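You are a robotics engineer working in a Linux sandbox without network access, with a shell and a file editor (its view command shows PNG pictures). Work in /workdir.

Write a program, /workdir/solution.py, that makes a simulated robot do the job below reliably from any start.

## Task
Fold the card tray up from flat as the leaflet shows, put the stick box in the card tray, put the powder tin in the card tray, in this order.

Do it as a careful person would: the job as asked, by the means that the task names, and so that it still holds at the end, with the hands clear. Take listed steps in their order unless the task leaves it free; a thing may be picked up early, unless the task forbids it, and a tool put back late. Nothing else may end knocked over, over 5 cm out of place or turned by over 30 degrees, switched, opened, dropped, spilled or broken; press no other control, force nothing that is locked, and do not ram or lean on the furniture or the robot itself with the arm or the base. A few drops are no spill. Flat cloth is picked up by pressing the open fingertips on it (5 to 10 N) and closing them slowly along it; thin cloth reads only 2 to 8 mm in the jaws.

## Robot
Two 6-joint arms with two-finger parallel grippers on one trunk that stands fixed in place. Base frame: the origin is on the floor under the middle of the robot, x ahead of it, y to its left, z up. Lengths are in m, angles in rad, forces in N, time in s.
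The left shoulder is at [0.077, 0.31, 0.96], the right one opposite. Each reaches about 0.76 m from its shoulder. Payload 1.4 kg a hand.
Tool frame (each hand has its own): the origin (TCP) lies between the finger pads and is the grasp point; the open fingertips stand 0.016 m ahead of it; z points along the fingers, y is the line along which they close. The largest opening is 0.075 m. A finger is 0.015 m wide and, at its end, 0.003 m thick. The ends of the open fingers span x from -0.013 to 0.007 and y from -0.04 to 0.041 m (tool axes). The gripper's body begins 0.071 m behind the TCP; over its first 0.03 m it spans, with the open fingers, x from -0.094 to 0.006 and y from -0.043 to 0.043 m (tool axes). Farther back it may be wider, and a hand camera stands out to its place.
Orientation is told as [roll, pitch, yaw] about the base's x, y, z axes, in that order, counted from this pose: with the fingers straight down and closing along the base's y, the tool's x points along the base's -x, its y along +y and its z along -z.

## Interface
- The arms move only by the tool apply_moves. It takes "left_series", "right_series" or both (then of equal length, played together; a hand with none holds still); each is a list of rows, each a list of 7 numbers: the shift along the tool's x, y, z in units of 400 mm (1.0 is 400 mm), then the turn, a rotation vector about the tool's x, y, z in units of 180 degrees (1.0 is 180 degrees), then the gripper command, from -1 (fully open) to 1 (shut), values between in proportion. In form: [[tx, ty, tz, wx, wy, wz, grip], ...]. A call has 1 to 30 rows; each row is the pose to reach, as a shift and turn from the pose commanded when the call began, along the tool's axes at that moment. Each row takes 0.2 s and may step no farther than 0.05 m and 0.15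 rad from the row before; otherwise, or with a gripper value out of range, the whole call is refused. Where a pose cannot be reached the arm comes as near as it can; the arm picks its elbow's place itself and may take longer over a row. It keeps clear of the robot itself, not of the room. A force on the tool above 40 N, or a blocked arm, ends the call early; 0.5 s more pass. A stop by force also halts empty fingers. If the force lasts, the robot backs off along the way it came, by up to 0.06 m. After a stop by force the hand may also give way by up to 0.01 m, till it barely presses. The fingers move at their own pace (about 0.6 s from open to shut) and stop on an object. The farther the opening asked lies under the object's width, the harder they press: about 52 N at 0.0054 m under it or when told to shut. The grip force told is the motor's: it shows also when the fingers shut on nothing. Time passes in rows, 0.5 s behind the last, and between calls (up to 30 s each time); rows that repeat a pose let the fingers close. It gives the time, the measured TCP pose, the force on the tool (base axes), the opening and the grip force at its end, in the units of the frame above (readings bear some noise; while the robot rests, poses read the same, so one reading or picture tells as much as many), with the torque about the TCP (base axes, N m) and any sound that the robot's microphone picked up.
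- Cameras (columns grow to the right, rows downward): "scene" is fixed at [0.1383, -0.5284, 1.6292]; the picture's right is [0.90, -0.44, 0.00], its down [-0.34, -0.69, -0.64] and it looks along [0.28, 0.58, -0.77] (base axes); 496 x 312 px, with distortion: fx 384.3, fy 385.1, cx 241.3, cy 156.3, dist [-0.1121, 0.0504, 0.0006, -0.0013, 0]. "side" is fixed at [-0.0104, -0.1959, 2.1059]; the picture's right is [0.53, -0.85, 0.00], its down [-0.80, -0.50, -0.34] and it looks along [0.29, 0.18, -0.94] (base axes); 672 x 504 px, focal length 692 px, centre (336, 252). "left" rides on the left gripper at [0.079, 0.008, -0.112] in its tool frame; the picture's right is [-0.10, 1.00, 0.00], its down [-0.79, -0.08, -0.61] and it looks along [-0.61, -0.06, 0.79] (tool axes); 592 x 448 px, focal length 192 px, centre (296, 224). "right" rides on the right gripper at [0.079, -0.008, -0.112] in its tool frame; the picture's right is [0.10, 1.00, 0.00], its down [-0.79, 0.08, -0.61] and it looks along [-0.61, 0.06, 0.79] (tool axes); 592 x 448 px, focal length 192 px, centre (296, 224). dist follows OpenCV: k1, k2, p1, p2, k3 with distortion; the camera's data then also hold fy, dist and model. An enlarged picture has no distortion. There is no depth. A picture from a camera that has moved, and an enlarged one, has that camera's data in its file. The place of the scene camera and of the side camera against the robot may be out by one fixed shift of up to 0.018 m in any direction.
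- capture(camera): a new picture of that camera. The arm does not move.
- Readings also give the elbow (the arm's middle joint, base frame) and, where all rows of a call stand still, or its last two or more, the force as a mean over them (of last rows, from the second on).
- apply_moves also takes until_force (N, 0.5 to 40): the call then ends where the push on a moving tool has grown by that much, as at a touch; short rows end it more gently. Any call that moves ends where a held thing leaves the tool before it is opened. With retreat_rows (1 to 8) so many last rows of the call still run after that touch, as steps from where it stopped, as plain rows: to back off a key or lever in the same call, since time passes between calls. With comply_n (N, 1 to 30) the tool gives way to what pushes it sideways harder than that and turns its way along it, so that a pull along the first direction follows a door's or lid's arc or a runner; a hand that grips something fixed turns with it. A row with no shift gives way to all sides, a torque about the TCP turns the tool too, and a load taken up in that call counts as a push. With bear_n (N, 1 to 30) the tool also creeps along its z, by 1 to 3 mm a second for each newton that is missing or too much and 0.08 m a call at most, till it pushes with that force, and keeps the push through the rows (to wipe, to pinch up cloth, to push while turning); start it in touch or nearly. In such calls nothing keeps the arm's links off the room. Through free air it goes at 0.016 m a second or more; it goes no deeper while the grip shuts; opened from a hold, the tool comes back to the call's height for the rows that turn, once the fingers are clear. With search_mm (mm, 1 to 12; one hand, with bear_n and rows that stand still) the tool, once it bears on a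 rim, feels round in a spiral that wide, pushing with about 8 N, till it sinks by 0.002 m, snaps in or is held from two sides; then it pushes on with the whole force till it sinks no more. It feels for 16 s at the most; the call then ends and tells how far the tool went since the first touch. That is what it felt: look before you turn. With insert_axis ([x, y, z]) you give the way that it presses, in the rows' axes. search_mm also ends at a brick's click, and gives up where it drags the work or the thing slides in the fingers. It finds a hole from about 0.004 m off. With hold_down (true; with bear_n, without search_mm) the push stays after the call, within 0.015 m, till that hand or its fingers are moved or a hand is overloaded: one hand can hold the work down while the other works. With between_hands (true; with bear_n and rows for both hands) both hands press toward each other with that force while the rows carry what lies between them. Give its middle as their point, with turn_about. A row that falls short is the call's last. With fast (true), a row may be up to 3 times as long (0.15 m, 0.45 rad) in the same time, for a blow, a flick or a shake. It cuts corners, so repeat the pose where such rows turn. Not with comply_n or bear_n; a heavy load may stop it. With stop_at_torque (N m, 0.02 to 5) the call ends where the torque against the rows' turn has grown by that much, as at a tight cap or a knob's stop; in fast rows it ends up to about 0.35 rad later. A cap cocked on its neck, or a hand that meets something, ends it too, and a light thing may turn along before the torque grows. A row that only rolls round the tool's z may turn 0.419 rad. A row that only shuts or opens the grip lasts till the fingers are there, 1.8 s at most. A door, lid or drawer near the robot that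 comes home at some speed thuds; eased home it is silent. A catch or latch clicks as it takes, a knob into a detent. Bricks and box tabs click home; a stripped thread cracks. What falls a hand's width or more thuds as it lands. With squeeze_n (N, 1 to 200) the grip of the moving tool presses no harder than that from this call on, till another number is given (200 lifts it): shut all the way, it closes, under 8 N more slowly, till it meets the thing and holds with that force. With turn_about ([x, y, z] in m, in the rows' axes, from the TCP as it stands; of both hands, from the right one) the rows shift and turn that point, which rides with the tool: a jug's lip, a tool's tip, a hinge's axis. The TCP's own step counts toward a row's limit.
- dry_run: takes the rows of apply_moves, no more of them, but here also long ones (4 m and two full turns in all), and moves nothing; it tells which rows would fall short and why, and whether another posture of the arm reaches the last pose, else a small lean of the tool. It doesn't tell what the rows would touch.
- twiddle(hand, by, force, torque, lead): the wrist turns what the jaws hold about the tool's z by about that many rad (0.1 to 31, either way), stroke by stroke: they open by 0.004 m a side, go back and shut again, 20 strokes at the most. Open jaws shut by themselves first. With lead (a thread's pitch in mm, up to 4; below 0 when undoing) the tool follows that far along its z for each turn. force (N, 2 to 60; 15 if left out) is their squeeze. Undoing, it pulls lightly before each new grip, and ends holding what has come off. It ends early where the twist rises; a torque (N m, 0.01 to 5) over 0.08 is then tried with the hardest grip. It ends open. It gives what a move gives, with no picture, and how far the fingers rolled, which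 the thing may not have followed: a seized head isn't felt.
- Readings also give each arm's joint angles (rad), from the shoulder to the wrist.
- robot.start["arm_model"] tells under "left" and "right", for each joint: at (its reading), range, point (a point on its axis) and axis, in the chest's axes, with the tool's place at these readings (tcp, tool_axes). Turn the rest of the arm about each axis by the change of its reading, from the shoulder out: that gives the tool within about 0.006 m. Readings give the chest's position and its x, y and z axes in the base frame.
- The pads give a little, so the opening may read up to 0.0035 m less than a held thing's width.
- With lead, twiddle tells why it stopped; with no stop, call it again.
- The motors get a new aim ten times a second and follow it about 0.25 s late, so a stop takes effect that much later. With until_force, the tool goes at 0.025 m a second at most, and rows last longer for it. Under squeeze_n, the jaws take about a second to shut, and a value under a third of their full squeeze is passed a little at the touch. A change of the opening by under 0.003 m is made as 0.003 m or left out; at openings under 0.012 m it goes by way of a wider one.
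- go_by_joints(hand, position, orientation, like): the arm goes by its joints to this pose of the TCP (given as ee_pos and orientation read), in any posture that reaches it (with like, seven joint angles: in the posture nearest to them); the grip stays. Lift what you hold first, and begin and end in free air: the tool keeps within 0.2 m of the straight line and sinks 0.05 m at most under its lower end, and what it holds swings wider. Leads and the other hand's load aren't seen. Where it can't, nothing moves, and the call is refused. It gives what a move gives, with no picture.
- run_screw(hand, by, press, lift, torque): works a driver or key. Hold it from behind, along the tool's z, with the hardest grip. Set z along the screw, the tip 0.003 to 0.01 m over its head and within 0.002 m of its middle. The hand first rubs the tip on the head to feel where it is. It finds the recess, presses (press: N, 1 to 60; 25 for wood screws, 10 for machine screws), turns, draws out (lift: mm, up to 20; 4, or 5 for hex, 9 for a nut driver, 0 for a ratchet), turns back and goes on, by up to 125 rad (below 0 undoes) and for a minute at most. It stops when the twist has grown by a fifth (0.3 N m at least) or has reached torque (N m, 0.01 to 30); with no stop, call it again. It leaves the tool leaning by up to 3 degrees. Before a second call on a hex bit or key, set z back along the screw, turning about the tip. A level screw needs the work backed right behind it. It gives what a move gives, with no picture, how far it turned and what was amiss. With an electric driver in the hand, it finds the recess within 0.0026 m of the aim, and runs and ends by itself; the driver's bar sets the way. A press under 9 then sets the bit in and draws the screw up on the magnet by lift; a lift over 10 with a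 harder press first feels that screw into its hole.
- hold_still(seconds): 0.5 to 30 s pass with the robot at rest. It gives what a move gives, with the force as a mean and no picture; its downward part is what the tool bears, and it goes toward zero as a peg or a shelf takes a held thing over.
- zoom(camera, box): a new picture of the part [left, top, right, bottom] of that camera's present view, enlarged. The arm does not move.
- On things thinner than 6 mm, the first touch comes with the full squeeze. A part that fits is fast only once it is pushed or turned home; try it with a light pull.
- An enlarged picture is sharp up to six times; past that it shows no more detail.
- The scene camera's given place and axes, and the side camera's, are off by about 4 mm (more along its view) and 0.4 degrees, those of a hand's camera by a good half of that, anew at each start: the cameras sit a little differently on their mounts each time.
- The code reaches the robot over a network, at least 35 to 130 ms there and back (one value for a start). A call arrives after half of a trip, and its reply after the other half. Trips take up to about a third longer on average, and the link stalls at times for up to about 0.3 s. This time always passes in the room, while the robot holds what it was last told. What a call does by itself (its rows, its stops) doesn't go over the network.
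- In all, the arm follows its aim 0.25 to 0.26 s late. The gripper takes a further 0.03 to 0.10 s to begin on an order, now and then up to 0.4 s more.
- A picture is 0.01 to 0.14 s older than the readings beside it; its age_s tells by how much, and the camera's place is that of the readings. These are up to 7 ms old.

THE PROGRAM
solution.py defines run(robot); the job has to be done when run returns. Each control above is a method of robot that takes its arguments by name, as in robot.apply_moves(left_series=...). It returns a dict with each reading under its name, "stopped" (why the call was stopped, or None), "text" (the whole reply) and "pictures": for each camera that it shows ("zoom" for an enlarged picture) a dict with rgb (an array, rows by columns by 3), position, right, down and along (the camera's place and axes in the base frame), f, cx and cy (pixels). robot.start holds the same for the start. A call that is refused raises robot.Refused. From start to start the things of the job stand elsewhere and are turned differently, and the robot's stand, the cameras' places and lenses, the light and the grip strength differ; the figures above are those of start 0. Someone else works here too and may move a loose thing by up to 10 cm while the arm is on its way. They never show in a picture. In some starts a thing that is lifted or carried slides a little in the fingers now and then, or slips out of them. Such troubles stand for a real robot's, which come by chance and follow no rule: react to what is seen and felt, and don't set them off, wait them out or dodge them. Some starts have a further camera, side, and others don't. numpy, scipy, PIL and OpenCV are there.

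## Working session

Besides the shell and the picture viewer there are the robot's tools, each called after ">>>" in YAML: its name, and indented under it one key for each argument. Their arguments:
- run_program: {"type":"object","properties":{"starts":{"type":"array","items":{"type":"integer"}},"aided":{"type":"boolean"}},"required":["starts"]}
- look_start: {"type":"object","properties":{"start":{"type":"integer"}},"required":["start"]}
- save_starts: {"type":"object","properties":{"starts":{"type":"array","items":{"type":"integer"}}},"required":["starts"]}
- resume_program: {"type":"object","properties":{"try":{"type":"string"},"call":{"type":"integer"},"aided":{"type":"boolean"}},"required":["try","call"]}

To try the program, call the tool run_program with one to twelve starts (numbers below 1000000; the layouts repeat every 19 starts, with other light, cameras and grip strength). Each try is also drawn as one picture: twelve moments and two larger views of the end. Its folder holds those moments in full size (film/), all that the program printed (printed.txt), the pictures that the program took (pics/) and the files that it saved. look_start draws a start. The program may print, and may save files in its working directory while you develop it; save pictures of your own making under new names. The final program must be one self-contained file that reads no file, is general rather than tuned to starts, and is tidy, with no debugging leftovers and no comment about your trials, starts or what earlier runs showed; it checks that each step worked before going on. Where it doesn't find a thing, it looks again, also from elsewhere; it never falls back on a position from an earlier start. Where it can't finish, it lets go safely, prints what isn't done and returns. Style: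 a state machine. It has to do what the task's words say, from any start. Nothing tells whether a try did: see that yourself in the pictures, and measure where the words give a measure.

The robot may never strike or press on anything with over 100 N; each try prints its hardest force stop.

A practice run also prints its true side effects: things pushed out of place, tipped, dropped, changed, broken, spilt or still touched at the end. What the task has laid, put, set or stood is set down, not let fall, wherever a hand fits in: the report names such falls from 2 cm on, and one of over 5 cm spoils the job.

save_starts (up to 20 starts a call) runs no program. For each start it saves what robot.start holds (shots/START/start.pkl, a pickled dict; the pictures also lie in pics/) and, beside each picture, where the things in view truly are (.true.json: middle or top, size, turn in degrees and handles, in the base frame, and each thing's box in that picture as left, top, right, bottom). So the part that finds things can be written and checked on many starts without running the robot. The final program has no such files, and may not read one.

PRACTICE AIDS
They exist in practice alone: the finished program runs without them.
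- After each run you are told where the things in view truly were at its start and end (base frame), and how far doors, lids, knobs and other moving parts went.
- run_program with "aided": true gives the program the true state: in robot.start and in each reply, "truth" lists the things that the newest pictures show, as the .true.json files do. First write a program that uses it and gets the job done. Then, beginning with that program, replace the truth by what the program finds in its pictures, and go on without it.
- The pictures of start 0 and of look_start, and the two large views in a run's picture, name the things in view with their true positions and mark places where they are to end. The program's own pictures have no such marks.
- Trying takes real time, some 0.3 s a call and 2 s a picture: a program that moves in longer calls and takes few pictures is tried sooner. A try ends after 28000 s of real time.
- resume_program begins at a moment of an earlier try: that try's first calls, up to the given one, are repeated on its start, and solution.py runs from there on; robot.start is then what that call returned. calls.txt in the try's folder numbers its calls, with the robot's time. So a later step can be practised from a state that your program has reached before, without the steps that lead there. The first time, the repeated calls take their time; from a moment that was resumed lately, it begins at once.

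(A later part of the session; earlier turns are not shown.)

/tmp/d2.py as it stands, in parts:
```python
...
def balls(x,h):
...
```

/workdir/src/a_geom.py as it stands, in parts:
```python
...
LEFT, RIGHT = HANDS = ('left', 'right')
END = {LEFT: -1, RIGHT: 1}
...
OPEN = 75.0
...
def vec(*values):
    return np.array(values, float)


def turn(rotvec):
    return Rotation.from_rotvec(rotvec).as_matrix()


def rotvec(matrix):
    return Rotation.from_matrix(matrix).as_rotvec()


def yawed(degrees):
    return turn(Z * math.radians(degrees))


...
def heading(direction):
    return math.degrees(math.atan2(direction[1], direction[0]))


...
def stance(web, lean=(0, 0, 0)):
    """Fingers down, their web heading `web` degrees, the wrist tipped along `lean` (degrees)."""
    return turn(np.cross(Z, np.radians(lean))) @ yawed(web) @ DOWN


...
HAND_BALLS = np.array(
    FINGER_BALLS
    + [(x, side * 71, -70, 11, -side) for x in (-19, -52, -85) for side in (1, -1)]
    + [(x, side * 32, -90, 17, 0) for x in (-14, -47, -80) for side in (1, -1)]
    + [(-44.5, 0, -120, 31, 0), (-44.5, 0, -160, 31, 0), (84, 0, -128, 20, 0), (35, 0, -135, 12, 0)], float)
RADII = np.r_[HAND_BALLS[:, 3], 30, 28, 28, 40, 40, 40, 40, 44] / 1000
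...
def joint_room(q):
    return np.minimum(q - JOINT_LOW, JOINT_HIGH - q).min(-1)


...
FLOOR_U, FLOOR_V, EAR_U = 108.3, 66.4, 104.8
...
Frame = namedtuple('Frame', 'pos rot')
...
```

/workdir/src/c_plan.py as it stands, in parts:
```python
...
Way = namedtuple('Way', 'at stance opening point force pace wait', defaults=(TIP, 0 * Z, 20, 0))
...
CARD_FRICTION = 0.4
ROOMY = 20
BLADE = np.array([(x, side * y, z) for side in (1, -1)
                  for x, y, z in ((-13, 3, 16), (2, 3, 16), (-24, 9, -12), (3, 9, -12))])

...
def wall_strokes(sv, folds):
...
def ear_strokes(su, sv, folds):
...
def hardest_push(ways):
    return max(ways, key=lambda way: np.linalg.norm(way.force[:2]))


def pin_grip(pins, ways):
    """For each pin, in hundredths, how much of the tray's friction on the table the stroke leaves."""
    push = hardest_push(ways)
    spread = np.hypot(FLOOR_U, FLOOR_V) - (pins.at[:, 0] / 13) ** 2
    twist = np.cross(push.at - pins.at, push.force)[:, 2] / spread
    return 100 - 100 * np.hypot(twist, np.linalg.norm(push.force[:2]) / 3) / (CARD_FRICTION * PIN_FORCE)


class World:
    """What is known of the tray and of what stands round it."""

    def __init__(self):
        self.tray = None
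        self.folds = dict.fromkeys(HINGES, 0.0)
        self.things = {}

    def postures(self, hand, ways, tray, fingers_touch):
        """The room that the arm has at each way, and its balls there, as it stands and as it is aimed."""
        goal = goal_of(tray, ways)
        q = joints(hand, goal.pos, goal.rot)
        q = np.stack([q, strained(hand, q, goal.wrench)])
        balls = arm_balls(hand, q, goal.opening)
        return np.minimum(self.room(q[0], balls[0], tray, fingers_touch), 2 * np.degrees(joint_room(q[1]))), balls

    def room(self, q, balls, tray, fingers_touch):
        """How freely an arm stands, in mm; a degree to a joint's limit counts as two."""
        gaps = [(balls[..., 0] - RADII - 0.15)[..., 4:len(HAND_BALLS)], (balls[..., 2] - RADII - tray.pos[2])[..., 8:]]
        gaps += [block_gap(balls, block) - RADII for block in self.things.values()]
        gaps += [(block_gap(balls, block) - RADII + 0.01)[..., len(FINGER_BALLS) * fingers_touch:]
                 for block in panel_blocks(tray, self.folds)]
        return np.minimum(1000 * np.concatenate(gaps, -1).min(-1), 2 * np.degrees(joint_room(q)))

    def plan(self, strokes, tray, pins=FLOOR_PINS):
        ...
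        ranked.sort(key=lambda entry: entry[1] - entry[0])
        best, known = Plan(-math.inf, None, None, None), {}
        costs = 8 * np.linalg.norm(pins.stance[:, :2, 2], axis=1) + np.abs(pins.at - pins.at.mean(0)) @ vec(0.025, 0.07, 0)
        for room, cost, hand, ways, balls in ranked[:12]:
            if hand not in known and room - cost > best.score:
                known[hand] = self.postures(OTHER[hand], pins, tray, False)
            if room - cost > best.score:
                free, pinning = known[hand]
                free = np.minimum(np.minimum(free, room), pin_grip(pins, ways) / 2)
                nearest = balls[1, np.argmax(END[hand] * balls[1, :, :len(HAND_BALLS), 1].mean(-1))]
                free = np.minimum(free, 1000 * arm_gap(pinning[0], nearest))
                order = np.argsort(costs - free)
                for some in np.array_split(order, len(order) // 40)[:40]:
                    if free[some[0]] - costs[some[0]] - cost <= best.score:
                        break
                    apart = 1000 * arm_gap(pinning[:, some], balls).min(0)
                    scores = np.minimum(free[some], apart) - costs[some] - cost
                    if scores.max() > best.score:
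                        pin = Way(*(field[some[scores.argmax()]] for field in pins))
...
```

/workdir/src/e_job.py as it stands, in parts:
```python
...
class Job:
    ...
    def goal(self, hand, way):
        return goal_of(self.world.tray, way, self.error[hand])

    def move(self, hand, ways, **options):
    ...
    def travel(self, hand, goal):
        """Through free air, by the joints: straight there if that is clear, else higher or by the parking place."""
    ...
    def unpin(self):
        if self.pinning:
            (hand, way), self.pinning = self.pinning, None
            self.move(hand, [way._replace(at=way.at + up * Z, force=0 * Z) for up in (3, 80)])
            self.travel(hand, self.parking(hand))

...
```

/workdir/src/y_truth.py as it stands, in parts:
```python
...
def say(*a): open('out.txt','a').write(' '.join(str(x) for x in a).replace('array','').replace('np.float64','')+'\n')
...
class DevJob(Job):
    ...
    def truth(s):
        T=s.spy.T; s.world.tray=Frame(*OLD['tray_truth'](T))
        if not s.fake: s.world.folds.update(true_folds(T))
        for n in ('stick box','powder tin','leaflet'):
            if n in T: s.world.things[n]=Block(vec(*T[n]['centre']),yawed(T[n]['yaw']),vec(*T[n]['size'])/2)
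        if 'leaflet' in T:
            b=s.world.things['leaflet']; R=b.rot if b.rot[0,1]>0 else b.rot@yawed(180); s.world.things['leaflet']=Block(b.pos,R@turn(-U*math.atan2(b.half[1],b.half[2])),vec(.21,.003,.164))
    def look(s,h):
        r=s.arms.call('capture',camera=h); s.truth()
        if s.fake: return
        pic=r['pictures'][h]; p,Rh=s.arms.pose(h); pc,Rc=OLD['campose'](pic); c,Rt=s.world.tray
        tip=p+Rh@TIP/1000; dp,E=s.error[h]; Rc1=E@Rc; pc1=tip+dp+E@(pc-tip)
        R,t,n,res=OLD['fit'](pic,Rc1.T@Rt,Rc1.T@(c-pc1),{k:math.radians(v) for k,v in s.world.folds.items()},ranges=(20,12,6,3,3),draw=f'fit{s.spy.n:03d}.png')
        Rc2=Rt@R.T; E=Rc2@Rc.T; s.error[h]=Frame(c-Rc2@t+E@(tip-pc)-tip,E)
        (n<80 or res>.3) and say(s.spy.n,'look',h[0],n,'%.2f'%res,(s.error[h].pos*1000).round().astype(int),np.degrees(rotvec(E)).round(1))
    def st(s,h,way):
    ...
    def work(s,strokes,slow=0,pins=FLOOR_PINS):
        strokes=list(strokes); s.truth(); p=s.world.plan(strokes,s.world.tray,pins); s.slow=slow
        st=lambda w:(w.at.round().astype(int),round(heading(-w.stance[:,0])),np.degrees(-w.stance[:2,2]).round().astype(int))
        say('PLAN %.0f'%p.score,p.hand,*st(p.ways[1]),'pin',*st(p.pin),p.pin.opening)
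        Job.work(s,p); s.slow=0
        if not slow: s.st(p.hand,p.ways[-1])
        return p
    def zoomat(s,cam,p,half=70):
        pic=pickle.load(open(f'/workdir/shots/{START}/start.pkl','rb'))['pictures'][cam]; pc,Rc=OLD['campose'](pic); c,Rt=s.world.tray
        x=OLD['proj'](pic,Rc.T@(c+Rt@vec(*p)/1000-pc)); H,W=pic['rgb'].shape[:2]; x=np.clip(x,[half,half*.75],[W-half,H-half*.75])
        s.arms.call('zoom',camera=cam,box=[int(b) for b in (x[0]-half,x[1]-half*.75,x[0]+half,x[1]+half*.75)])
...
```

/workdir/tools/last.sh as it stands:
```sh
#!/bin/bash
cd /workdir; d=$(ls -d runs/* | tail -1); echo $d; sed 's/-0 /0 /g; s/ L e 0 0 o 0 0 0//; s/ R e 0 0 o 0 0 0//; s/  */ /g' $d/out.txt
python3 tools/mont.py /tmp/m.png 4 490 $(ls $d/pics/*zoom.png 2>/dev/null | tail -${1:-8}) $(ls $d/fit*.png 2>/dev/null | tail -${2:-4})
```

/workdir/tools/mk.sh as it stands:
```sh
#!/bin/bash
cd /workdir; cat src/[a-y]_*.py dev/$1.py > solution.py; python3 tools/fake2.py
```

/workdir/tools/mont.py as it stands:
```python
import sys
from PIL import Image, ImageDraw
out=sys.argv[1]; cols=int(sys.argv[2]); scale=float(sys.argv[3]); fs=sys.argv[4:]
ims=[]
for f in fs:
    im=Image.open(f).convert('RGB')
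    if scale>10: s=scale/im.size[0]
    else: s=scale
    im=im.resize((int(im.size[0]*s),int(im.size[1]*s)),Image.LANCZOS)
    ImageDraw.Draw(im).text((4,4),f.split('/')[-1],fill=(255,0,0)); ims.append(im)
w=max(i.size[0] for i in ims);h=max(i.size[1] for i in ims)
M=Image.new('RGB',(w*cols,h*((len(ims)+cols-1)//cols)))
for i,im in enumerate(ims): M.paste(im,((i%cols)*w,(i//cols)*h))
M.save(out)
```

```bash
cd /workdir && cat dev/lib0.py dev/vis0.py && cat runs/035_start16/out.txt && ls runs | tail -5 && ls runs/035_start16 runs/035_start16/film
```

```text
import math, pickle, os, time
import numpy as np
import cv2
from scipy.spatial.transform import Rotation as Rot

DOWN = np.diag([-1.0, 1.0, -1.0])
def rz(a): return Rot.from_rotvec([0,0,a]).as_matrix()
def rv(v): return Rot.from_rotvec(v).as_matrix()
def logr(R): return Rot.from_matrix(R).as_rotvec()
def from_rpy(o): return Rot.from_euler('xyz', o).as_matrix() @ DOWN
def to_rpy(R): return Rot.from_matrix(R @ DOWN).as_euler('xyz')
rad=math.radians
np.set_printoptions(precision=4,suppress=True,linewidth=160)
A=np.array
def ik(h,p,R):
    w=A(p)-R@[.0445,0,.1679]-[.06,.3 if h=='left' else -.3,.96]; psi=math.atan2(w[1],w[0]); Q=rz(-psi)@R
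    q5=math.asin(np.clip(Q[1,2],-1,1)); t=math.atan2(Q[0,2],Q[2,2])%(2*math.pi)
    r=math.hypot(*w[:2])-.02-.0706*math.sin(t); z=w[2]-.0706*math.cos(t); d=math.hypot(r,z)
    c=(d*d-.264**2-.2522**2)/(2*.264*.2522); e=math.acos(min(c,1))-max(0,c-1)*3
    q2=math.atan2(r,z)-math.atan2(.2522*math.sin(e),.264+.2522*math.cos(e)); q3=e+.2402
    return A([psi,q2,q3,t-q2-q3,q5,math.atan2(-Q[1,0],Q[1,1])])
def fk(h,q):
    Z=A([0,0,1.]); e=A([math.cos(q[0]),math.sin(q[0]),0]); n=np.cross(Z,e); d=lambda a:e*math.sin(a)+Z*math.cos(a)
    o=A([.06,.3 if h=='left' else -.3,.96]); a=o+.02*e; b=a+.264*d(q[1]); c=b+.2522*d(q[1]+q[2]-.2402); t=q[1]+q[2]+q[3]; w=c+.0706*d(t)
    x=d(t+math.pi/2); z=d(t)*math.cos(q[4])+n*math.sin(q[4]); R=np.stack([x,np.cross(z,x),z],1)@rz(-q[5]); p=w+R@[.0445,0,.1679]
    ax=A([Z,n,n,n,-x,-z]); return p,R,np.hstack([np.cross(ax,p-A([o,a,b,c,w,w])),ax]).T
LO=A([-2.5,-1.536,.45,-1.536,-1.536,-2.059]); HI=A([2.5,2.059,3.054,1.536,1.536,2.059])
def margin(h,p,R):
    q=ik(h,p,R); return np.minimum(q-LO,HI-q).min()
KJ=A([80,80,80,10,10,10.]); FR=np.radians([.3,.85,.5,.6,.55,.55])
class Abort(Exception): pass
class Rig:
    def __init__(s, robot, state=None):
        s.r=robot; s.last=robot.start; s.log=[]; s.n=0
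        s.cmd={}
        for h in ('left','right'):
            s.cmd[h]=(A(s.last[h+'_ee_pos']),from_rpy(s.last[h+'_orientation']),-1.0) if state is None else None
        if state is not None:
            L=pickle.load(open(f'/workdir/runs/{state[0]}/log.pkl','rb'))
            e=[e for e in L if e['n']<=state[1]][-1]
            s.cmd=dict(e['cmd']); s.n=state[1]
        s.goal={h:(*s.cmd[h],np.zeros(6)) for h in s.cmd}; s.rub={h:np.zeros(6) for h in s.cmd}
        if state is not None and 'goal' in e: s.goal=e['goal']; s.rub=e['rub']
    def call(s,name,tag='',**kw):
        s.n+=1
        r=getattr(s.r,name)(**kw)
        if 'left_ee_pos' in r: s.last=r
        s.log.append(dict(n=s.n,name=name,tag=tag,r=r,cmd=dict(s.cmd),goal=dict(s.goal),rub=dict(s.rub)))
        return r
    def save(s): pickle.dump(s.log,open('log.pkl','wb'))
    def pose(s,h): return A(s.last[h+'_ee_pos']),from_rpy(s.last[h+'_orientation'])
    def path(s,h,way,step,turn=0.1):
        p,R,g,F=s.goal[h]; out=[]
        for w in way:
            p1=p if w[0] is None else A(w[0],float); R1=R if w[1] is None else w[1]; g1=g if w[2] is None else w[2]
            F1=w[3] if len(w)>3 else F if w[0] is None else np.zeros(6)
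            d=logr(R.T@R1); n=max(1,int(math.ceil(max(np.linalg.norm(p1-p)/step,np.linalg.norm(d)/turn+np.linalg.norm((F1-F)[:3])/3))))
            for i in range(1,n+1): out.append((p+(p1-p)*i/n,R@rv(d*i/n),g1,F+(F1-F)*i/n))
            p,R,g,F=p1,R1,g1,F1
        return out
    def aim(s,h,w):
        q0=ik(h,*s.goal[h][:2]); q=ik(h,*w[:2]); s.goal[h]=w
        s.rub[h]=np.clip(s.rub[h]+(q-q0)/.004,-1,1)
        if margin(h,*w[:2])<0: return w[:3]
        p,R,_=fk(h,q+fk(h,q)[2].T@w[3]/KJ+s.rub[h]*FR); return p,R,w[2]
    def move(s,left=None,right=None,step=0.025,tag='',**kw):
        P={h:s.path(h,w,step) for h,w in (('left',left),('right',right)) if w}
        n=max(len(v) for v in P.values())
        for v in P.values(): v+= [v[-1]]*(n-len(v))
        for k in range(0,n,30):
            a={}
            for h,v in P.items():
                p,R,g=s.cmd[h]; v=[s.aim(h,w) for w in v[k:k+30]]
                b=min(v,key=lambda w:margin(h,*w[:2]))
                if margin(h,*b[:2])<0: print('UNREACH',s.n+1,h,np.degrees(ik(h,*b[:2])).round())
                a[h+'_series']=[[*map(float,R.T@(q-p)/0.4),*map(float,logr(R.T@Q)/math.pi),float(gg)] for q,Q,gg in v]
                s.cmd[h]=v[-1]
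            r=s.call('apply_moves',tag,**a,**kw)
            for key in r:
                if 'reach' in key or 'clear' in key or 'short' in key: print('NOTE',s.n,key[:5],r[key]); raise Abort()
            if r['stopped']:
                print('STOP',s.n,r['stopped']); raise Abort()
        return r
    def show(s,h,tag=''):
        p,R=s.pose(h); c=s.cmd[h]
        print(s.n,tag,h[0],'p',p,'err mm',np.round((p-c[0])*1000,1),'deg',np.round(np.degrees(logr(R@c[1].T)),1),'F',s.last[h+'_force'],'w',s.last[h+'_grip_width'])
    def cap(s,cam,tag=''): return s.call('capture',tag,camera=cam)
    def zoom(s,cam,box,tag=''): return s.call('zoom',tag,camera=cam,box=[int(b) for b in box])
def truth(r): return {t['name']:t for t in r.get('truth',[])}
def angles(r):
    T=truth(r); o=[]
    for n in sorted(T):
        if 'now' in T[n]: o.append(''.join(w[0] for w in n.split()[2:])+'=%.0f'%T[n]['now'])
    t=T.get('card tray')
    return ' '.join(o)+(' | %s yaw %s tilt %s'%(t['centre'],t['yaw'],t['tilt']) if t else '')
TH=0.003
def _sym(pts): return [(a,b) for a,b in pts]+[(a,-b) for a,b in pts[::-1]]
def panels(ang):
    """ang: dict of hinge angles -> list of (name, corners Nx3 (mid-plane), normal)"""
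    Z=A([0,0,1.0]); out=[]
    def add(n,o,a,b,pts): 
        pts=A(pts)/1000; out.append((n,o+pts[:,:1]*a+pts[:,1:]*b,np.cross(a,b)))
    U=A([1.0,0,0]);V=A([0,1.0,0]); O=Z*TH/2
    add('floor',O,U,V,_sym([(-108.3,66.4),(108.3,66.4)]))
    for sv in (1,-1):
        t=ang.get(('wall',sv),0); d=sv*V*math.cos(t)+Z*math.sin(t); n=-sv*V*math.sin(t)+Z*math.cos(t); o=O+sv*V*.0664
        add(('wall',sv),o,d,U,_sym([(0,106.2),(58.7,106.2)]))
        for su in (1,-1):
            e=ang.get(('ear',su,sv),0); a=su*U*math.cos(e)+n*math.sin(e)
            add(('ear',su,sv),o+su*U*.1048,a,d,[(0,3.9),(0,56.9),(38.8,54.2),(63.4,41.1),(63.4,7.6),(59.7,3.9)])
    for su in (1,-1):
        o=O+su*U*.1083; t=0
        for n,l,w0,w1 in (('outer',58.05,68,68),('top',6.7,64.3,64),('inner',57.25,64,61.3)):
            t+=ang.get((n,su),0); d=su*U*math.cos(t)+Z*math.sin(t)
            add((n,su),o,d,V,_sym([(0,w0),(l,w1)])); o=o+d*l/1000
    return out
def proj(pic,Pc):
    z=np.maximum(Pc[...,2],1e-3); x=Pc[...,0]/z; y=Pc[...,1]/z
    if pic.get('dist') is not None:
        k1,k2,p1,p2,k3=pic['dist']; r=np.minimum(x*x+y*y,2.0); k=1+r*(k1+r*(k2+r*k3))
        x,y=x*k+2*p1*x*y+p2*(r+2*x*x),y*k+p1*(r+2*y*y)+2*p2*x*y
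    return np.stack([x*pic['f']+pic['cx']-.5,y*pic.get('fy',pic['f'])+pic['cy']-.5],-1)
def campose(pic):
    R=np.stack([pic['right'],pic['down'],pic['along']],1); u,_,v=np.linalg.svd(R); return A(pic['position']),u@v
def samp(im,xy): return cv2.remap(im,xy[...,0].astype('f'),xy[...,1].astype('f'),cv2.INTER_LINEAR,borderMode=cv2.BORDER_REPLICATE)
def outline(pic,R,t,ang,sp=0.005):
    """silhouette samples: (panel idx, corner weights..)"""
    eye=-R.T@t; P=[];D=[];C=[];polys=[]
    for i,(n,c,nr) in enumerate(panels(ang)):
        c=c+nr*np.sign(nr@(eye-c[0]))*TH/2; polys.append((c,nr))
        for a,b in zip(c,np.roll(c,-1,0)):
            l=np.linalg.norm(b-a); k=int(l/sp)
            for j in range(k): P.append(a+(b-a)*(j+.5)/k); D.append((b-a)/l); C.append(c.mean(0))
    P=A(P);D=A(D);C=A(C)
    N=np.cross(D,P-eye); N/=np.linalg.norm(N,axis=1)[:,None]; N*=np.sign(((P-C)*N).sum(1))[:,None]
    Q=P+N*0.0035; hit=np.zeros(len(P),bool)
    for c,nr in polys:
        s=np.cross(c-eye,np.roll(c,-1,0)-eye); s*=np.sign(s@(c.mean(0)-eye))[:,None]
        hit|=((Q-eye)@s.T>0).all(1)
    return P[~hit],N[~hit]
def cardness(pic):
    im=pic['rgb'].astype('f'); return im
def fit(pic,R,t,ang={},ranges=(30,20,12,6,3,3),draw=None):
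    im=cv2.GaussianBlur(pic['rgb'].astype('f'),(0,0),0.7); H,W=im.shape[:2]
    for rg in ranges:
        P,N=outline(pic,R,t,ang); Pc=P@R.T+t; x=proj(pic,Pc)
        ok=(Pc[:,2]>0.03)&(x[:,0]>3)&(x[:,0]<W-4)&(x[:,1]>3)&(x[:,1]<H-4); P,N,Pc,x=P[ok],N[ok],Pc[ok],x[ok]
        Nc=N@R.T; n=Nc[:,:2]/np.linalg.norm(Nc[:,:2],axis=1)[:,None]
        s=np.arange(-rg-3,rg+3.01,.5); prof=samp(im,x[:,None]+s[None,:,None]*n[:,None])
        ch=np.log((prof[...,0]+12)/(prof[...,2]+12)); br=prof.mean(-1)
        step=ch[:,:-12]-ch[:,12:]; good=(np.minimum(br[:,:-12],br[:,12:])>0.5*np.median(br[:,:6]))&(step>0.12)
        k=np.median((prof[:,-1,0]+1)/(prof[:,-1,2]+1)); f=prof[...,0]-k*prof[...,2]
        gr=(f[:,4:-8]-f[:,8:-4])*good; j=gr.argmax(1); I=np.arange(len(j)); ok=(gr[I,j]>5)&(j>0)&(j<gr.shape[1]-1); j=np.clip(j,1,gr.shape[1]-2)
        a,b,c=gr[I,j-1],gr[I,j],gr[I,j+1]; d=s[6:-6][j]+.5*np.clip((a-c)/(2*(a-2*b+c)-1e-6),-.5,.5)
        tgt=(x+d[:,None]*n)[ok];P=P[ok];n=n[ok]
        for it in range(8):
            Pc=P@R.T+t; x0=proj(pic,Pc); r=((tgt-x0)*n).sum(1)
            J=np.stack([((proj(pic,Pc+1e-5*e)-x0)*n).sum(1)/1e-5 for e in np.eye(3)],1); J=np.hstack([np.cross(Pc,J),J])
            sg=max(0.4,1.5*np.median(abs(r))); w=1/(1+(r/sg)**2)**2
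            dx=np.linalg.solve(J.T@(J*w[:,None])+np.eye(6)*100,J.T@(w*r)); dR=rv(dx[:3]); R=dR@R; t=dR@t+dx[3:]
    if draw:
        o=cv2.resize(pic['rgb'][...,::-1],None,fx=2,fy=2)
        for p in proj(pic,outline(pic,R,t,ang)[0]@R.T+t): cv2.circle(o,tuple(int(v) for v in np.clip(p*2+1,-9999,9999)),1,(255,0,0),-1)
        for p,ww in zip(tgt,w): cv2.circle(o,tuple(int(v) for v in p*2+1),1,(0,255,0) if ww>.2 else (0,0,255),-1)
        cv2.imwrite(draw,o)
    return R,t,int((abs(r)<1).sum()),float(np.median(abs(r)))
def tray_truth(T):
    c=A(T['card tray']['centre'],float); c[2]=np.mean(T['card tray']['foot_top_z'])*.667+c[2]*.333-0.0015
    a=rad(T['card tray']['yaw'])
    if 'card tray right outer wall' in T and 'card tray left outer wall' in T:
        d=A(T['card tray right outer wall']['pivot'])-A(T['card tray left outer wall']['pivot']); a=math.atan2(d[1],d[0])
    if math.sin(a)>0: a+=math.pi
    return c,rz(a)
PLAN 16 left [-75 135  12] 0 [0 5] pin [  0 -91   2] 33 [ 23 -13] 40
13 l [-75 125   5] [-3 -9  1] F [ 2 10  1] w75 W 4 1 L e 0 0 o 1 0 0 o 1 0 0 MOVED [0 0 5] 0.2 5
14 l [-75 122  33] [-3 -9 -2] F [-2  6 -2] w75 W 12 1 L e 0 0 o 2 0 0 o 2 0 0 MOVED [-1 -2 14] 0.3 12
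15 l [-75 114  65] [ -3 -10  -3] F [ 1  8 -2] w75 W 21 3 L e 0 0 o 3 0 0 o 3 0 0 MOVED [-1 -5 24] 0.3 21
16 l [-75  99  96] [-3 -8 -6] F [-4  1 -2] w75 W 30 4 L e 0 0 o 3 0 0 o 3 0 0 MOVED [ 0 -9 33] 0.5 30
17 l [-75  77 124] [-4 -8 -2] F [3 6 0] w75 W 42 4 L e 0 0 o 3 0 0 o 3 0 0 MOVED [  0 -17  45] 0.3 42
18 l [-75  49 140] [-4  3 -3] F [ 3  8 -1] w75 W 46 12 L e 0 0 o 3 0 0 o 3 0 0 MOVED [  0 -21  49] 0.5 46
19 l [-75  44 124] [ 0 12  3] F [2 7 1] w75 W 46 7 L e 0 0 o 3 0 0 o 3 0 0 MOVED [  0 -21  49] 0.5 46
20 l [-75  42 124] [ 0 11  2] F [-4 -2  2] w30 W 46 12 L e 0 0 o 3 0 0 o 3 0 0 MOVED [  0 -21  49] 0.5 46
22 l [-75  16 124] [ 2 11  5] F [3 6 2] w2 W 44 44 L e 0 0 o 3 0 0 o 3 0 0 MOVED [  0 -19  47] 0.5 44
27 l [-75  58  65] [ 1 -6  2] F [-3 -5  3] w2 W 23 69 L e 0 0 o 1 0 0 o 1 0 0 MOVED [ -1 -18  16] -0.9 14
28 l [-75  66  20] [ 1 -8 15] F [-3 -5 10] w2 W 23 83 L e 0 0 o 1 0 0 o 1 0 0 MOVED [ -2 -14   0] -0.8 0
29 l [-75  84  22] [-1 -1 -1] F [-4 -4  1] w75 W 23 40 L e 0 0 o 1 0 0 o 1 0 0 MOVED [  2 -34   0] 2.5 0
30 l [-75  84  95] [-3 -1 -2] F [-3 -4 -3] w75 W 23 40 L e 0 0 o 1 0 0 o 1 0 0 MOVED [  2 -34   0] 2.5 0
PLAN 14 left [-20 125  16] 0 [ 0 10] pin [-80   0   2] 150 [-13 -23] 0
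39 look l 60 0.19 [-10  13  33] [  2.1 -10.2   0.6]
TROUBLE 40 the left arm stopped short: stopped in row 7 (right hand): the force on the tool passed its limit at 52 N (the readings are from after the stop) (forearm on the other arm); the commanded pose is now the measured one
031_start16
032_start16
033_start16
034_start16
035_start16
runs/035_start16:
calls.txt
film
film.png
fit004.png
fit007.png
fit009.png
fit034.png
fit037.png
fit039.png
log.pkl
out.txt
pics
printed.txt
solution.py

runs/035_start16/film:
00_0s.png
01_10s.png
02_22s.png
03_30s.png
04_39s.png
05_51s.png
06_58s.png
07_74s.png
08_83s.png
09_90s.png
10_101s.png
11_105s.png
```

View /workdir/start0/pics/000_side.png

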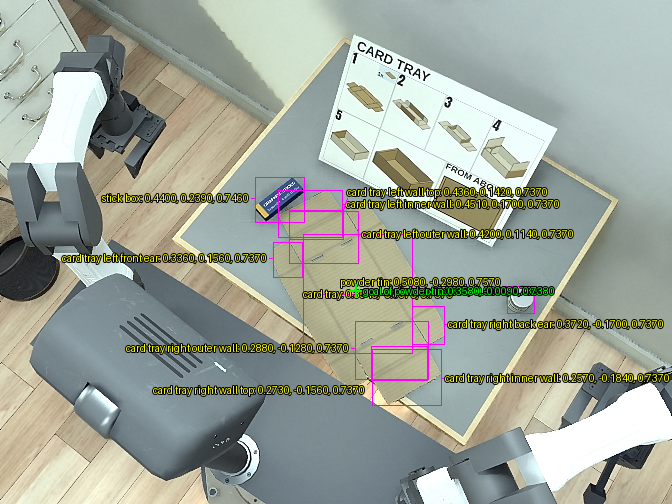

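```bash
cd /workdir && python3 - <<'E'
import re
p='src/c_plan.py'; s=open(p).read()
s=s.replace("""                free = np.minimum(np.minimum(free, room), pin_grip(pins, ways) / 2)
""","""                free = np.minimum(np.minimum(free, room), pin_grip(pins, ways) / 2)
                free = np.minimum(free, END[hand] * (hardest_push(ways).at[0] - pins.at[:, 0]))
""")
open(p,'w').write(s)
p='src/y_truth.py'; s=open(p).read()
s=s.replace("""        Rc2=Rt@R.T; E=Rc2@Rc.T; s.error[h]=Frame(c-Rc2@t+E@(tip-pc)-tip,E)
        (n<80 or res>.3) and say(s.spy.n,'look',h[0],n,'%.2f'%res,(s.error[h].pos*1000).round().astype(int),np.degrees(rotvec(E)).round(1))""",
"""        Rc2=Rt@R.T; E=Rc2@Rc.T; err=Frame(c-Rc2@t+E@(tip-pc)-tip,E)
        ok=n>=50 and np.linalg.norm(err.pos)<.018 and np.linalg.norm(rotvec(E))<.13
        if ok: s.error[h]=err
        (n<80 or res>.3 or not ok) and say(s.spy.n,'look',h[0],n,'%.2f'%res,(err.pos*1000).round().astype(int),np.degrees(rotvec(E)).round(1),ok)""")
open(p,'w').write(s)
E
cat > dev/e9.py <<'E'
STATE=('035_start16',30); START=16
def exp(g):
    f=g.world.folds
    for sv in (1,-1):
        g.work(wall_strokes(sv,f),4)
        if g.fake: f['wall',sv]=65
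        g.truth()
    for su in (1,-1):
        for sv in (-1,1):
            g.work(ear_strokes(su,sv,f),6)
            if g.fake: f['ear',su,sv]=60
    g.zoomat('side',(0,0,20),110); g.zoomat('scene',(0,0,20),80)
E
tools/mk.sh e9
```

```text
PLAN 13 left [-75 125  16] 0 [-15  10] pin [20  0  2] 30 [ 13 -23] 0
PLAN 12 right [  50 -135    3] 180 [ 15 -10] pin [-50   0   2] 120 [-23 -13] 0
PLAN 18 right [ 147 -118   32] 180 [12  0] pin [-80   0   2] 120 [0 0] 0
PLAN 17 right [147 124  32] -179 [ 12 -12] pin [-80   0   2] 120 [0 0] 0
PLAN -42 left [-147 -118   32] 0 [0 0] pin [0 0 2] 30 [0 0] 0
PLAN 18 left [-147  118   32] 0 [-12   0] pin [50  0  2] 60 [0 0] 0
calls 116 rows 783 6.6 s
```

```bash
cd /workdir && sed -i 's/            g.work(ear_strokes(su,sv,f),6)/            if (su,sv)!=(-1,-1): g.work(ear_strokes(su,sv,f),6)/' dev/e9.py && tools/mk.sh e9 >/dev/null
```

```text
(no output)
```

>>> resume_program:
  try: "035_start16"
  call: 30
  aided: true

```text
start 16: the program ran to its end; ended at 148 s after 21 calls; force stops 0; side effects: card tray is still touched; picture: runs/036_start16/film.png
truly, at the start (base frame, m): card tray middle [0.376, 0.059, 0.743], turned -70.0 degrees; stick box middle [0.294, 0.352, 0.753], turned 146.0 degrees; card tray inside top [0.379, 0.06, 0.745], turned -70.0 degrees; powder tin middle [0.504, -0.207, 0.764], turned -92.0 degrees; card tray left outer wall middle [0.329, 0.189, 0.743], turned to 0.0 degrees (shut 90.0, open 0.0); card tray left wall top middle [0.319, 0.219, 0.743], turned to 0.0 degrees (shut 90.0, open 0.0); card tray left inner wall middle [0.308, 0.249, 0.743], turned to 0.0 degrees (shut 90.0, open 0.0); card tray left back ear middle [0.419, 0.217, 0.743], turned to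 0.0 degrees (shut 90.0, open 0.0); card tray left front ear middle [0.242, 0.154, 0.743], turned to 0.0 degrees (shut 90.0, open 0.0); card tray back wall middle [0.466, 0.091, 0.743], turned to 0.0 degrees (shut 90.0, open 0.0); card tray front wall middle [0.285, 0.027, 0.743], turned to 0.0 degrees (shut 90.0, open 0.0); leaflet middle [0.62, 0.127, 0.874], turned -80.0 degrees; card tray right outer wall middle [0.422, -0.071, 0.743], turned to 0.0 degrees (shut 90.0, open 0.0); card tray right back ear middle [0.51, -0.036, 0.743], turned to 0.0 degrees (shut 90.0, open 0.0); card tray right front ear middle [0.332, -0.1, 0.743], turned to 0.0 degrees (shut 90.0, open 0.0); card tray right wall top middle [0.433, -0.101, 0.743], turned to 0.0 degrees (shut 90.0, open 0.0)
truly, at the end (base frame, m): card tray middle [0.347, 0.047, 0.743], turned -68.0 degrees; stick box middle [0.294, 0.352, 0.753], turned 146.0 degrees; card tray inside top [0.351, 0.048, 0.745], turned -68.0 degrees; powder tin middle [0.504, -0.207, 0.764], turned -92.0 degrees; card tray left outer wall middle [0.296, 0.174, 0.744], turned to 0.6 degrees (shut 90.0, open 0.0); card tray front wall middle [0.261, 0.012, 0.755], turned to 22.8 degrees (shut 90.0, open 0.0); card tray back wall middle [0.422, 0.077, 0.769], turned to 61.7 degrees (shut 90.0, open 0.0); card tray left front ear middle [0.212, 0.137, 0.754], turned to 0.0 degrees (shut 90.0, open 0.0); card tray left wall top middle [0.284, 0.204, 0.744], turned to -0.0 degrees (shut 90.0, open 0.0); card tray left back ear middle [0.371, 0.202, 0.768], turned to -0.0 degrees (shut 90.0, open 0.0); card tray left inner wall middle [0.272, 0.234, 0.744], turned to -0.0 degrees (shut 90.0, open 0.0); card tray right outer wall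 middle [0.399, -0.081, 0.744], turned to 0.6 degrees (shut 90.0, open 0.0); card tray right front ear middle [0.313, -0.112, 0.754], turned to 0.2 degrees (shut 90.0, open 0.0); card tray right back ear middle [0.472, -0.048, 0.768], turned to -0.0 degrees (shut 90.0, open 0.0); card tray right wall top middle [0.411, -0.111, 0.744], turned to -0.0 degrees (shut 90.0, open 0.0); card tray right inner wall middle [0.423, -0.14, 0.744], turned to -0.0 degrees (shut 90.0, open 0.0)
truly, parts that move: card tray left outer wall turns from 90 (shut) to 0 (open) degrees: 0 at the start, 0 to 2.9 on the way, 0.6 at the end; card tray left wall top turns from 90 (shut) to 0 (open) degrees: 0 at the start, 0 to 0 on the way, -0 at the end; card tray left inner wall turns from 90 (shut) to 0 (open) degrees: 0 at the start, 0 to 0 on the way, -0 at the end; card tray left back ear turns from 90 (shut) to 0 (open) degrees: 0 at the start, 0 to 0 on the way, -0 at the end; card tray left front ear turns from 90 (shut) to 0 (open) degrees: 0 at the start, 0 to 0 on the way, 0 at the end; card tray back wall turns from 90 (shut) to 0 (open) degrees: 0 at the start, 0 to 105.7 on the way, 61.7 at the end; card tray front wall turns from 90 (shut) to 0 (open) degrees: 0 at the start, 0 to 46 on the way, 22.8 at the end; card tray right outer wall turns from 90 (shut) to 0 (open) degrees: 0 at the start, 0 to 3 on the way, 0.6 at the end
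```

```bash
cd /workdir && tools/last.sh 2 6
```

```text
runs/036_start16
PLAN 13 left [-75 125 16] 0 [-15 10] pin [20 0 2] 30 [ 13 -23] 0
39 look l 69 0.19 [-2 -3 1] [-0.6 -1.4 -0.1] True
41 l [-75 48 40] [-3 3 -1] F [ 1 9 -2] w75 W 23 106 L e 0 0 o 1 0 0 o 1 0 0
42 l [-75 80 45] [-2 6 -2] F [-1 -2 -1] w75 W 23 68 L e 0 0 o 1 0 0 o 1 0 0
43 l [-75 111 90] [-2 1 -1] F [-2 -2 0] w75 W 23 62 L e 0 0 o 1 0 0 o 1 0 0
PLAN 12 right [ 50 -135 3] 180 [ 15 -10] pin [-50 0 2] 120 [-23 -13] 0
TROUBLE 51 the left arm stopped short: row 15 (row 15: the arm would meet the robot's body; short by 0.006 m and 0.017 rad)
```

View /tmp/m.png

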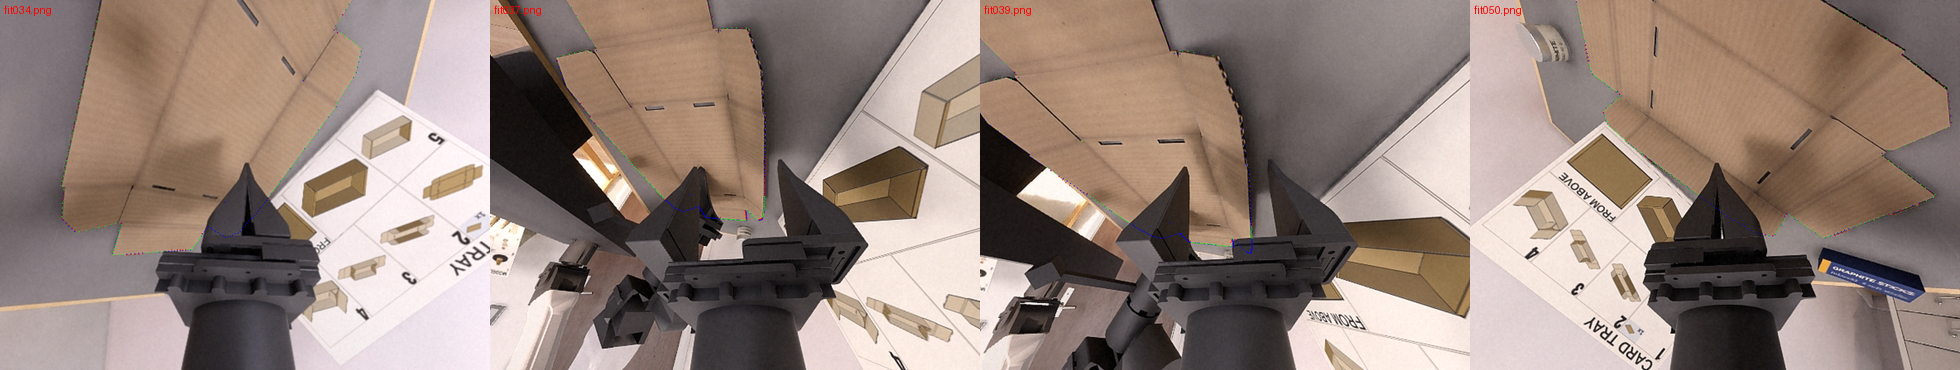

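```bash
cd /workdir && python3 - <<'E'
p='src/c_plan.py'; s=open(p).read()
s=s.replace("""        return np.minimum(self.room(q[0], balls[0], tray, fingers_touch), 2 * np.degrees(joint_room(q[1]))), balls
""","""        return np.minimum(self.room(q[0], balls[0], tray, fingers_touch), own_room(q[1], balls[1])), balls
""")
s=s.replace("""        \"\"\"How freely an arm stands, in mm; a degree to a joint's limit counts as two.\"\"\"
        gaps = [(balls[..., 0] - RADII - 0.15)[..., 4:len(HAND_BALLS)], (balls[..., 2] - RADII - tray.pos[2])[..., 8:]]
""","""        \"\"\"How freely an arm stands, in mm.\"\"\"
        gaps = [(balls[..., 2] - RADII - tray.pos[2])[..., 8:]]
""")
s=s.replace("""np.concatenate(gaps, -1).min(-1), 2 * np.degrees(joint_room(q)))""","""np.concatenate(gaps, -1).min(-1), own_room(q, balls))""")
s=s.replace("""class World:""",'''def own_room(q, balls):
    """How far, in mm, an arm is from the trunk and its limits; a joint's degree counts as two."""
    trunk = (balls[..., 0] - RADII - TRUNK_FRONT)[..., 4:len(HAND_BALLS)].min(-1)
    return np.minimum(1000 * trunk, 2 * np.degrees(joint_room(q)))


class World:''')
s=s.replace("ROOMY = 20\n","ROOMY = 20\nTRUNK_FRONT = 0.15\n")
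open(p,'w').write(s)
p='src/e_job.py'; s=open(p).read()
s=s.rstrip('\n')+'''

    def shift(self, hand, u, sv, target):
        self.unpin()
        hold = stance(90 + 90 * END[hand])
        grip = Way(vec(u, sv * FLOOR_V, 36), hold, 0)
        over = Way(vec(u, sv * (FLOOR_V + 14), 90), hold, OPEN)
        self.travel(hand, self.goal(hand, over))
        self.look(hand)
        self.move(hand, [over._replace(at=over.at - 54 * Z), grip._replace(pace=3, wait=0.5)])
        start = self.world.tray
        for k in np.linspace(0, 1, 9)[1:]:
            self.world.tray = Frame(start.pos + (target.pos - start.pos) * k, start.rot @ turn(rotvec(start.rot.T @ target.rot) * k))
            self.move(hand, [grip._replace(pace=10)])
        self.move(hand, [over._replace(at=over.at - 54 * Z, pace=4), over])


'''
open(p,'w').write(s)
E
cat > dev/e9.py <<'E'
STATE=('036_start16',43); START=16
def exp(g):
    f=g.world.folds
    g.shift(LEFT,-30,1,Frame(vec(.39,.05,g.world.tray.pos[2]),yawed(-90)))
    if g.fake: g.truth=lambda:0
    g.truth(); say(g.world.tray.pos,heading(g.world.tray.rot[:,0]))
    for sv in (-1,):
        g.work(wall_strokes(sv,f),4)
        if g.fake: f['wall',sv]=65
        g.truth()
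    for su in (1,-1):
        for sv in (-1,1):
            g.work(ear_strokes(su,sv,f),5)
            if g.fake: f['ear',su,sv]=60
    g.zoomat('side',(0,0,20),110); g.zoomat('scene',(0,0,20),80)
E
tools/mk.sh e9
```

```text
PLAN 9 left [ -50 -135    3] 0 [  0 -10] pin [ 50 -25   2] 63 [27  0] 0
PLAN 18 right [ 147 -118   32] 180 [24  0] pin [-20   0   2] 90 [0 0] 0
PLAN 19 right [147 121  32] 180 [12  0] pin [-50   0   2] 120 [0 0] 0
PLAN 18 left [-147 -118   32] 0 [-24   0] pin [20  0  2] 90 [0 0] 0
PLAN 5 left [-147  127   32] -1 [-12 -12] pin [50  0  2] 60 [0 0] 0
calls 129 rows 723 4.8 s
```

>>> resume_program:
  try: "036_start16"
  call: 43
  aided: true

```text
start 16: the program ran to its end; ended at 368 s after 85 calls; force stops 0; side effects: card tray is still touched; picture: runs/037_start16/film.png
truly, at the start (base frame, m): card tray middle [0.376, 0.059, 0.743], turned -70.0 degrees; stick box middle [0.294, 0.352, 0.753], turned 146.0 degrees; card tray inside top [0.379, 0.06, 0.745], turned -70.0 degrees; powder tin middle [0.504, -0.207, 0.764], turned -92.0 degrees; card tray left outer wall middle [0.329, 0.189, 0.743], turned to 0.0 degrees (shut 90.0, open 0.0); card tray left wall top middle [0.319, 0.219, 0.743], turned to 0.0 degrees (shut 90.0, open 0.0); card tray left inner wall middle [0.308, 0.249, 0.743], turned to 0.0 degrees (shut 90.0, open 0.0); card tray left back ear middle [0.419, 0.217, 0.743], turned to 0.0 degrees (shut 90.0, open 0.0); card tray left front ear middle [0.242, 0.154, 0.743], turned to 0.0 degrees (shut 90.0, open 0.0); card tray back wall middle [0.466, 0.091, 0.743], turned to 0.0 degrees (shut 90.0, open 0.0); card tray front wall middle [0.285, 0.027, 0.743], turned to 0.0 degrees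 (shut 90.0, open 0.0); leaflet middle [0.62, 0.127, 0.874], turned -80.0 degrees; card tray right outer wall middle [0.422, -0.071, 0.743], turned to 0.0 degrees (shut 90.0, open 0.0); card tray right back ear middle [0.51, -0.036, 0.743], turned to 0.0 degrees (shut 90.0, open 0.0); card tray right front ear middle [0.332, -0.1, 0.743], turned to 0.0 degrees (shut 90.0, open 0.0); card tray right wall top middle [0.433, -0.101, 0.743], turned to 0.0 degrees (shut 90.0, open 0.0)
truly, at the end (base frame, m): card tray middle [0.375, 0.046, 0.743], turned -91.0 degrees; stick box middle [0.294, 0.352, 0.753], turned 146.0 degrees; card tray inside top [0.379, 0.046, 0.745], turned -91.0 degrees; powder tin middle [0.504, -0.207, 0.764], turned -92.0 degrees; card tray right outer wall middle [0.373, -0.092, 0.743], turned to 0.2 degrees (shut 90.0, open 0.0); card tray right back ear middle [0.429, -0.069, 0.782], turned to 73.2 degrees (shut 90.0, open 0.0); card tray left back ear middle [0.432, 0.157, 0.782], turned to 76.4 degrees (shut 90.0, open 0.0); card tray right front ear middle [0.292, -0.088, 0.767], turned to 3.8 degrees (shut 90.0, open 0.0); card tray right wall top middle [0.372, -0.124, 0.743], turned to -0.0 degrees (shut 90.0, open 0.0); card tray front wall middle [0.292, 0.047, 0.767], turned to 54.7 degrees (shut 90.0, open 0.0); card tray left wall top middle [0.378, 0.216, 0.743], turned to 0.0 degrees (shut 90.0, open 0.0); card tray left outer wall middle [0.378, 0.183, 0.743], turned to -0.0 degrees (shut 90.0, open 0.0); card tray back wall middle [0.456, 0.044, 0.769], turned to 60.4 degrees (shut 90.0, open 0.0); card tray left inner wall middle [0.379, 0.247, 0.743], turned to -0.0 degrees (shut 90.0, open 0.0); card tray right inner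 wall middle [0.372, -0.156, 0.744], turned to -0.0 degrees (shut 90.0, open 0.0); card tray left front ear middle [0.298, 0.181, 0.768], turned to 7.8 degrees (shut 90.0, open 0.0)
truly, parts that move: card tray left outer wall turns from 90 (shut) to 0 (open) degrees: 0 at the start, 0 to 0.6 on the way, -0 at the end; card tray left wall top turns from 90 (shut) to 0 (open) degrees: 0 at the start, 0 to 0 on the way, 0 at the end; card tray left inner wall turns from 90 (shut) to 0 (open) degrees: 0 at the start, 0 to 0 on the way, -0 at the end; card tray left back ear turns from 90 (shut) to 0 (open) degrees: 0 at the start, 0 to 130.3 on the way, 76.4 at the end; card tray left front ear turns from 90 (shut) to 0 (open) degrees: 0 at the start, -1.9 to 7.8 on the way, 7.8 at the end; card tray back wall turns from 90 (shut) to 0 (open) degrees: 0 at the start, 0 to 105.7 on the way, 60.4 at the end; card tray front wall turns from 90 (shut) to 0 (open) degrees: 0 at the start, 0 to 94.3 on the way, 54.7 at the end; card tray right outer wall turns from 90 (shut) to 0 (open) degrees: 0 at the start, 0 to 0.6 on the way, 0.2 at the end
```

```bash
cd /workdir && tools/last.sh 2 6
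```

```text
runs/037_start16
[0.368 0.048 0.7418] -84.44702896696319
PLAN 9 left [ -75 -135 3] 0 [ 0 -10] pin [50 0 2] 60 [ 23 -13] 0
65 l [-75 -66 40] [-3 3 0] F [-1 -5 1] w75 W 74 61 MOVED [ 3 11 0] -6.1 0
67 l [-75 -48 40] [-1 3 2] F [-3 -8 2] w75 W 94 61 MOVED [ 3 11 0] -6.4 0
68 l [-75 -80 45] [-1 -2 0] F [ 4 5 -2] w75 W 56 61 MOVED [ 3 11 0] -6.4 0
69 l [ -75 -111 90] [-2 -1 -1] F [ 1 2 -4] w75 W 55 61 MOVED [ 3 11 0] -6.4 0
PLAN 16 right [ 147 -134 32] 148 [24 0] pin [-20 0 2] 90 [0 0] 0
74 look l 174 0.32 [ 1 -5 0] [-0.8 -1.3 -0.3] True
79 look r 65 0.28 [-2 -7 7] [1.7 1.7 0.5] True
81 r [ 89 -50 32] [ 60 -75 -9] F [ 12 -10 8] w0 W 36 61 R e 1 0
82 r [119 -48 32] [ 31 -64 0] F [ 1 -4 7] w0 W 55 61 R e -3 0
83 r [145 -66 90] [-3 -3 1] F [-3 4 -2] w0 W 55 61 R e 4 0
PLAN 19 right [147 121 32] 180 [12 0] pin [-50 0 2] 120 [0 0] 0
93 look r 74 0.21 [ 2 -6 10] [ 2.3 -1.2 -0.8] True
95 r [97 40 32] [5 4 5] F [ 5 -5 2] w0 W 55 66 R e 4 125
96 r [125 44 32] [ 2 1 -1] F [-2 5 -1] w0 W 55 58 R e 4 105
97 r [150 64 90] [ 2 -1 -2] F [-1 0 -4] w0 W 55 58 R e 4 73
PLAN 17 left [-147 -126 32] 0 [-24 0] pin [20 0 2] 90 [0 0] 0
103 look r 151 0.41 [ 2 -3 2] [ 1. 2. -1.2] True
108 look l 72 0.20 [ 0 -2 2] [-0.5 -2. -0.1] True
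110 l [-92 -48 32] [-55 -66 -9] F [-12 -8 5] w0 W 39 58 L e -2 0 R e 4 73
111 l [-119 -48 32] [-29 -58 -2] F [-3 -3 2] w0 W 50 58 R e 4 73
112 l [-145 -66 90] [-1 0 0] F [ 1 0 -3] w0 W 55 58 L e 8 0 R e 4 73
PLAN 13 left [-147 129 32] -1 [-12 -12] pin [80 0 2] 90 [0 0] 0
117 look r 143 0.40 [ 0 -3 4] [ 1.3 2.3 -0.8] True
122 look l 64 0.20 [-1 0 9] [-0.5 -2.5 -0.3] True
124 l [-94 44 32] [ 0 10 6] F [-2 -2 1] w0 W 55 67 L e 8 130 R e 4 73
125 l [-126 46 32] [1 2 0] F [ 2 5 -2] w0 W 55 60 L e 8 98 R e 4 73
126 l [-153 68 90] [-1 -1 0] F [ 1 -1 -3] w0 W 55 60 L e 8 76 R e 4 73
```

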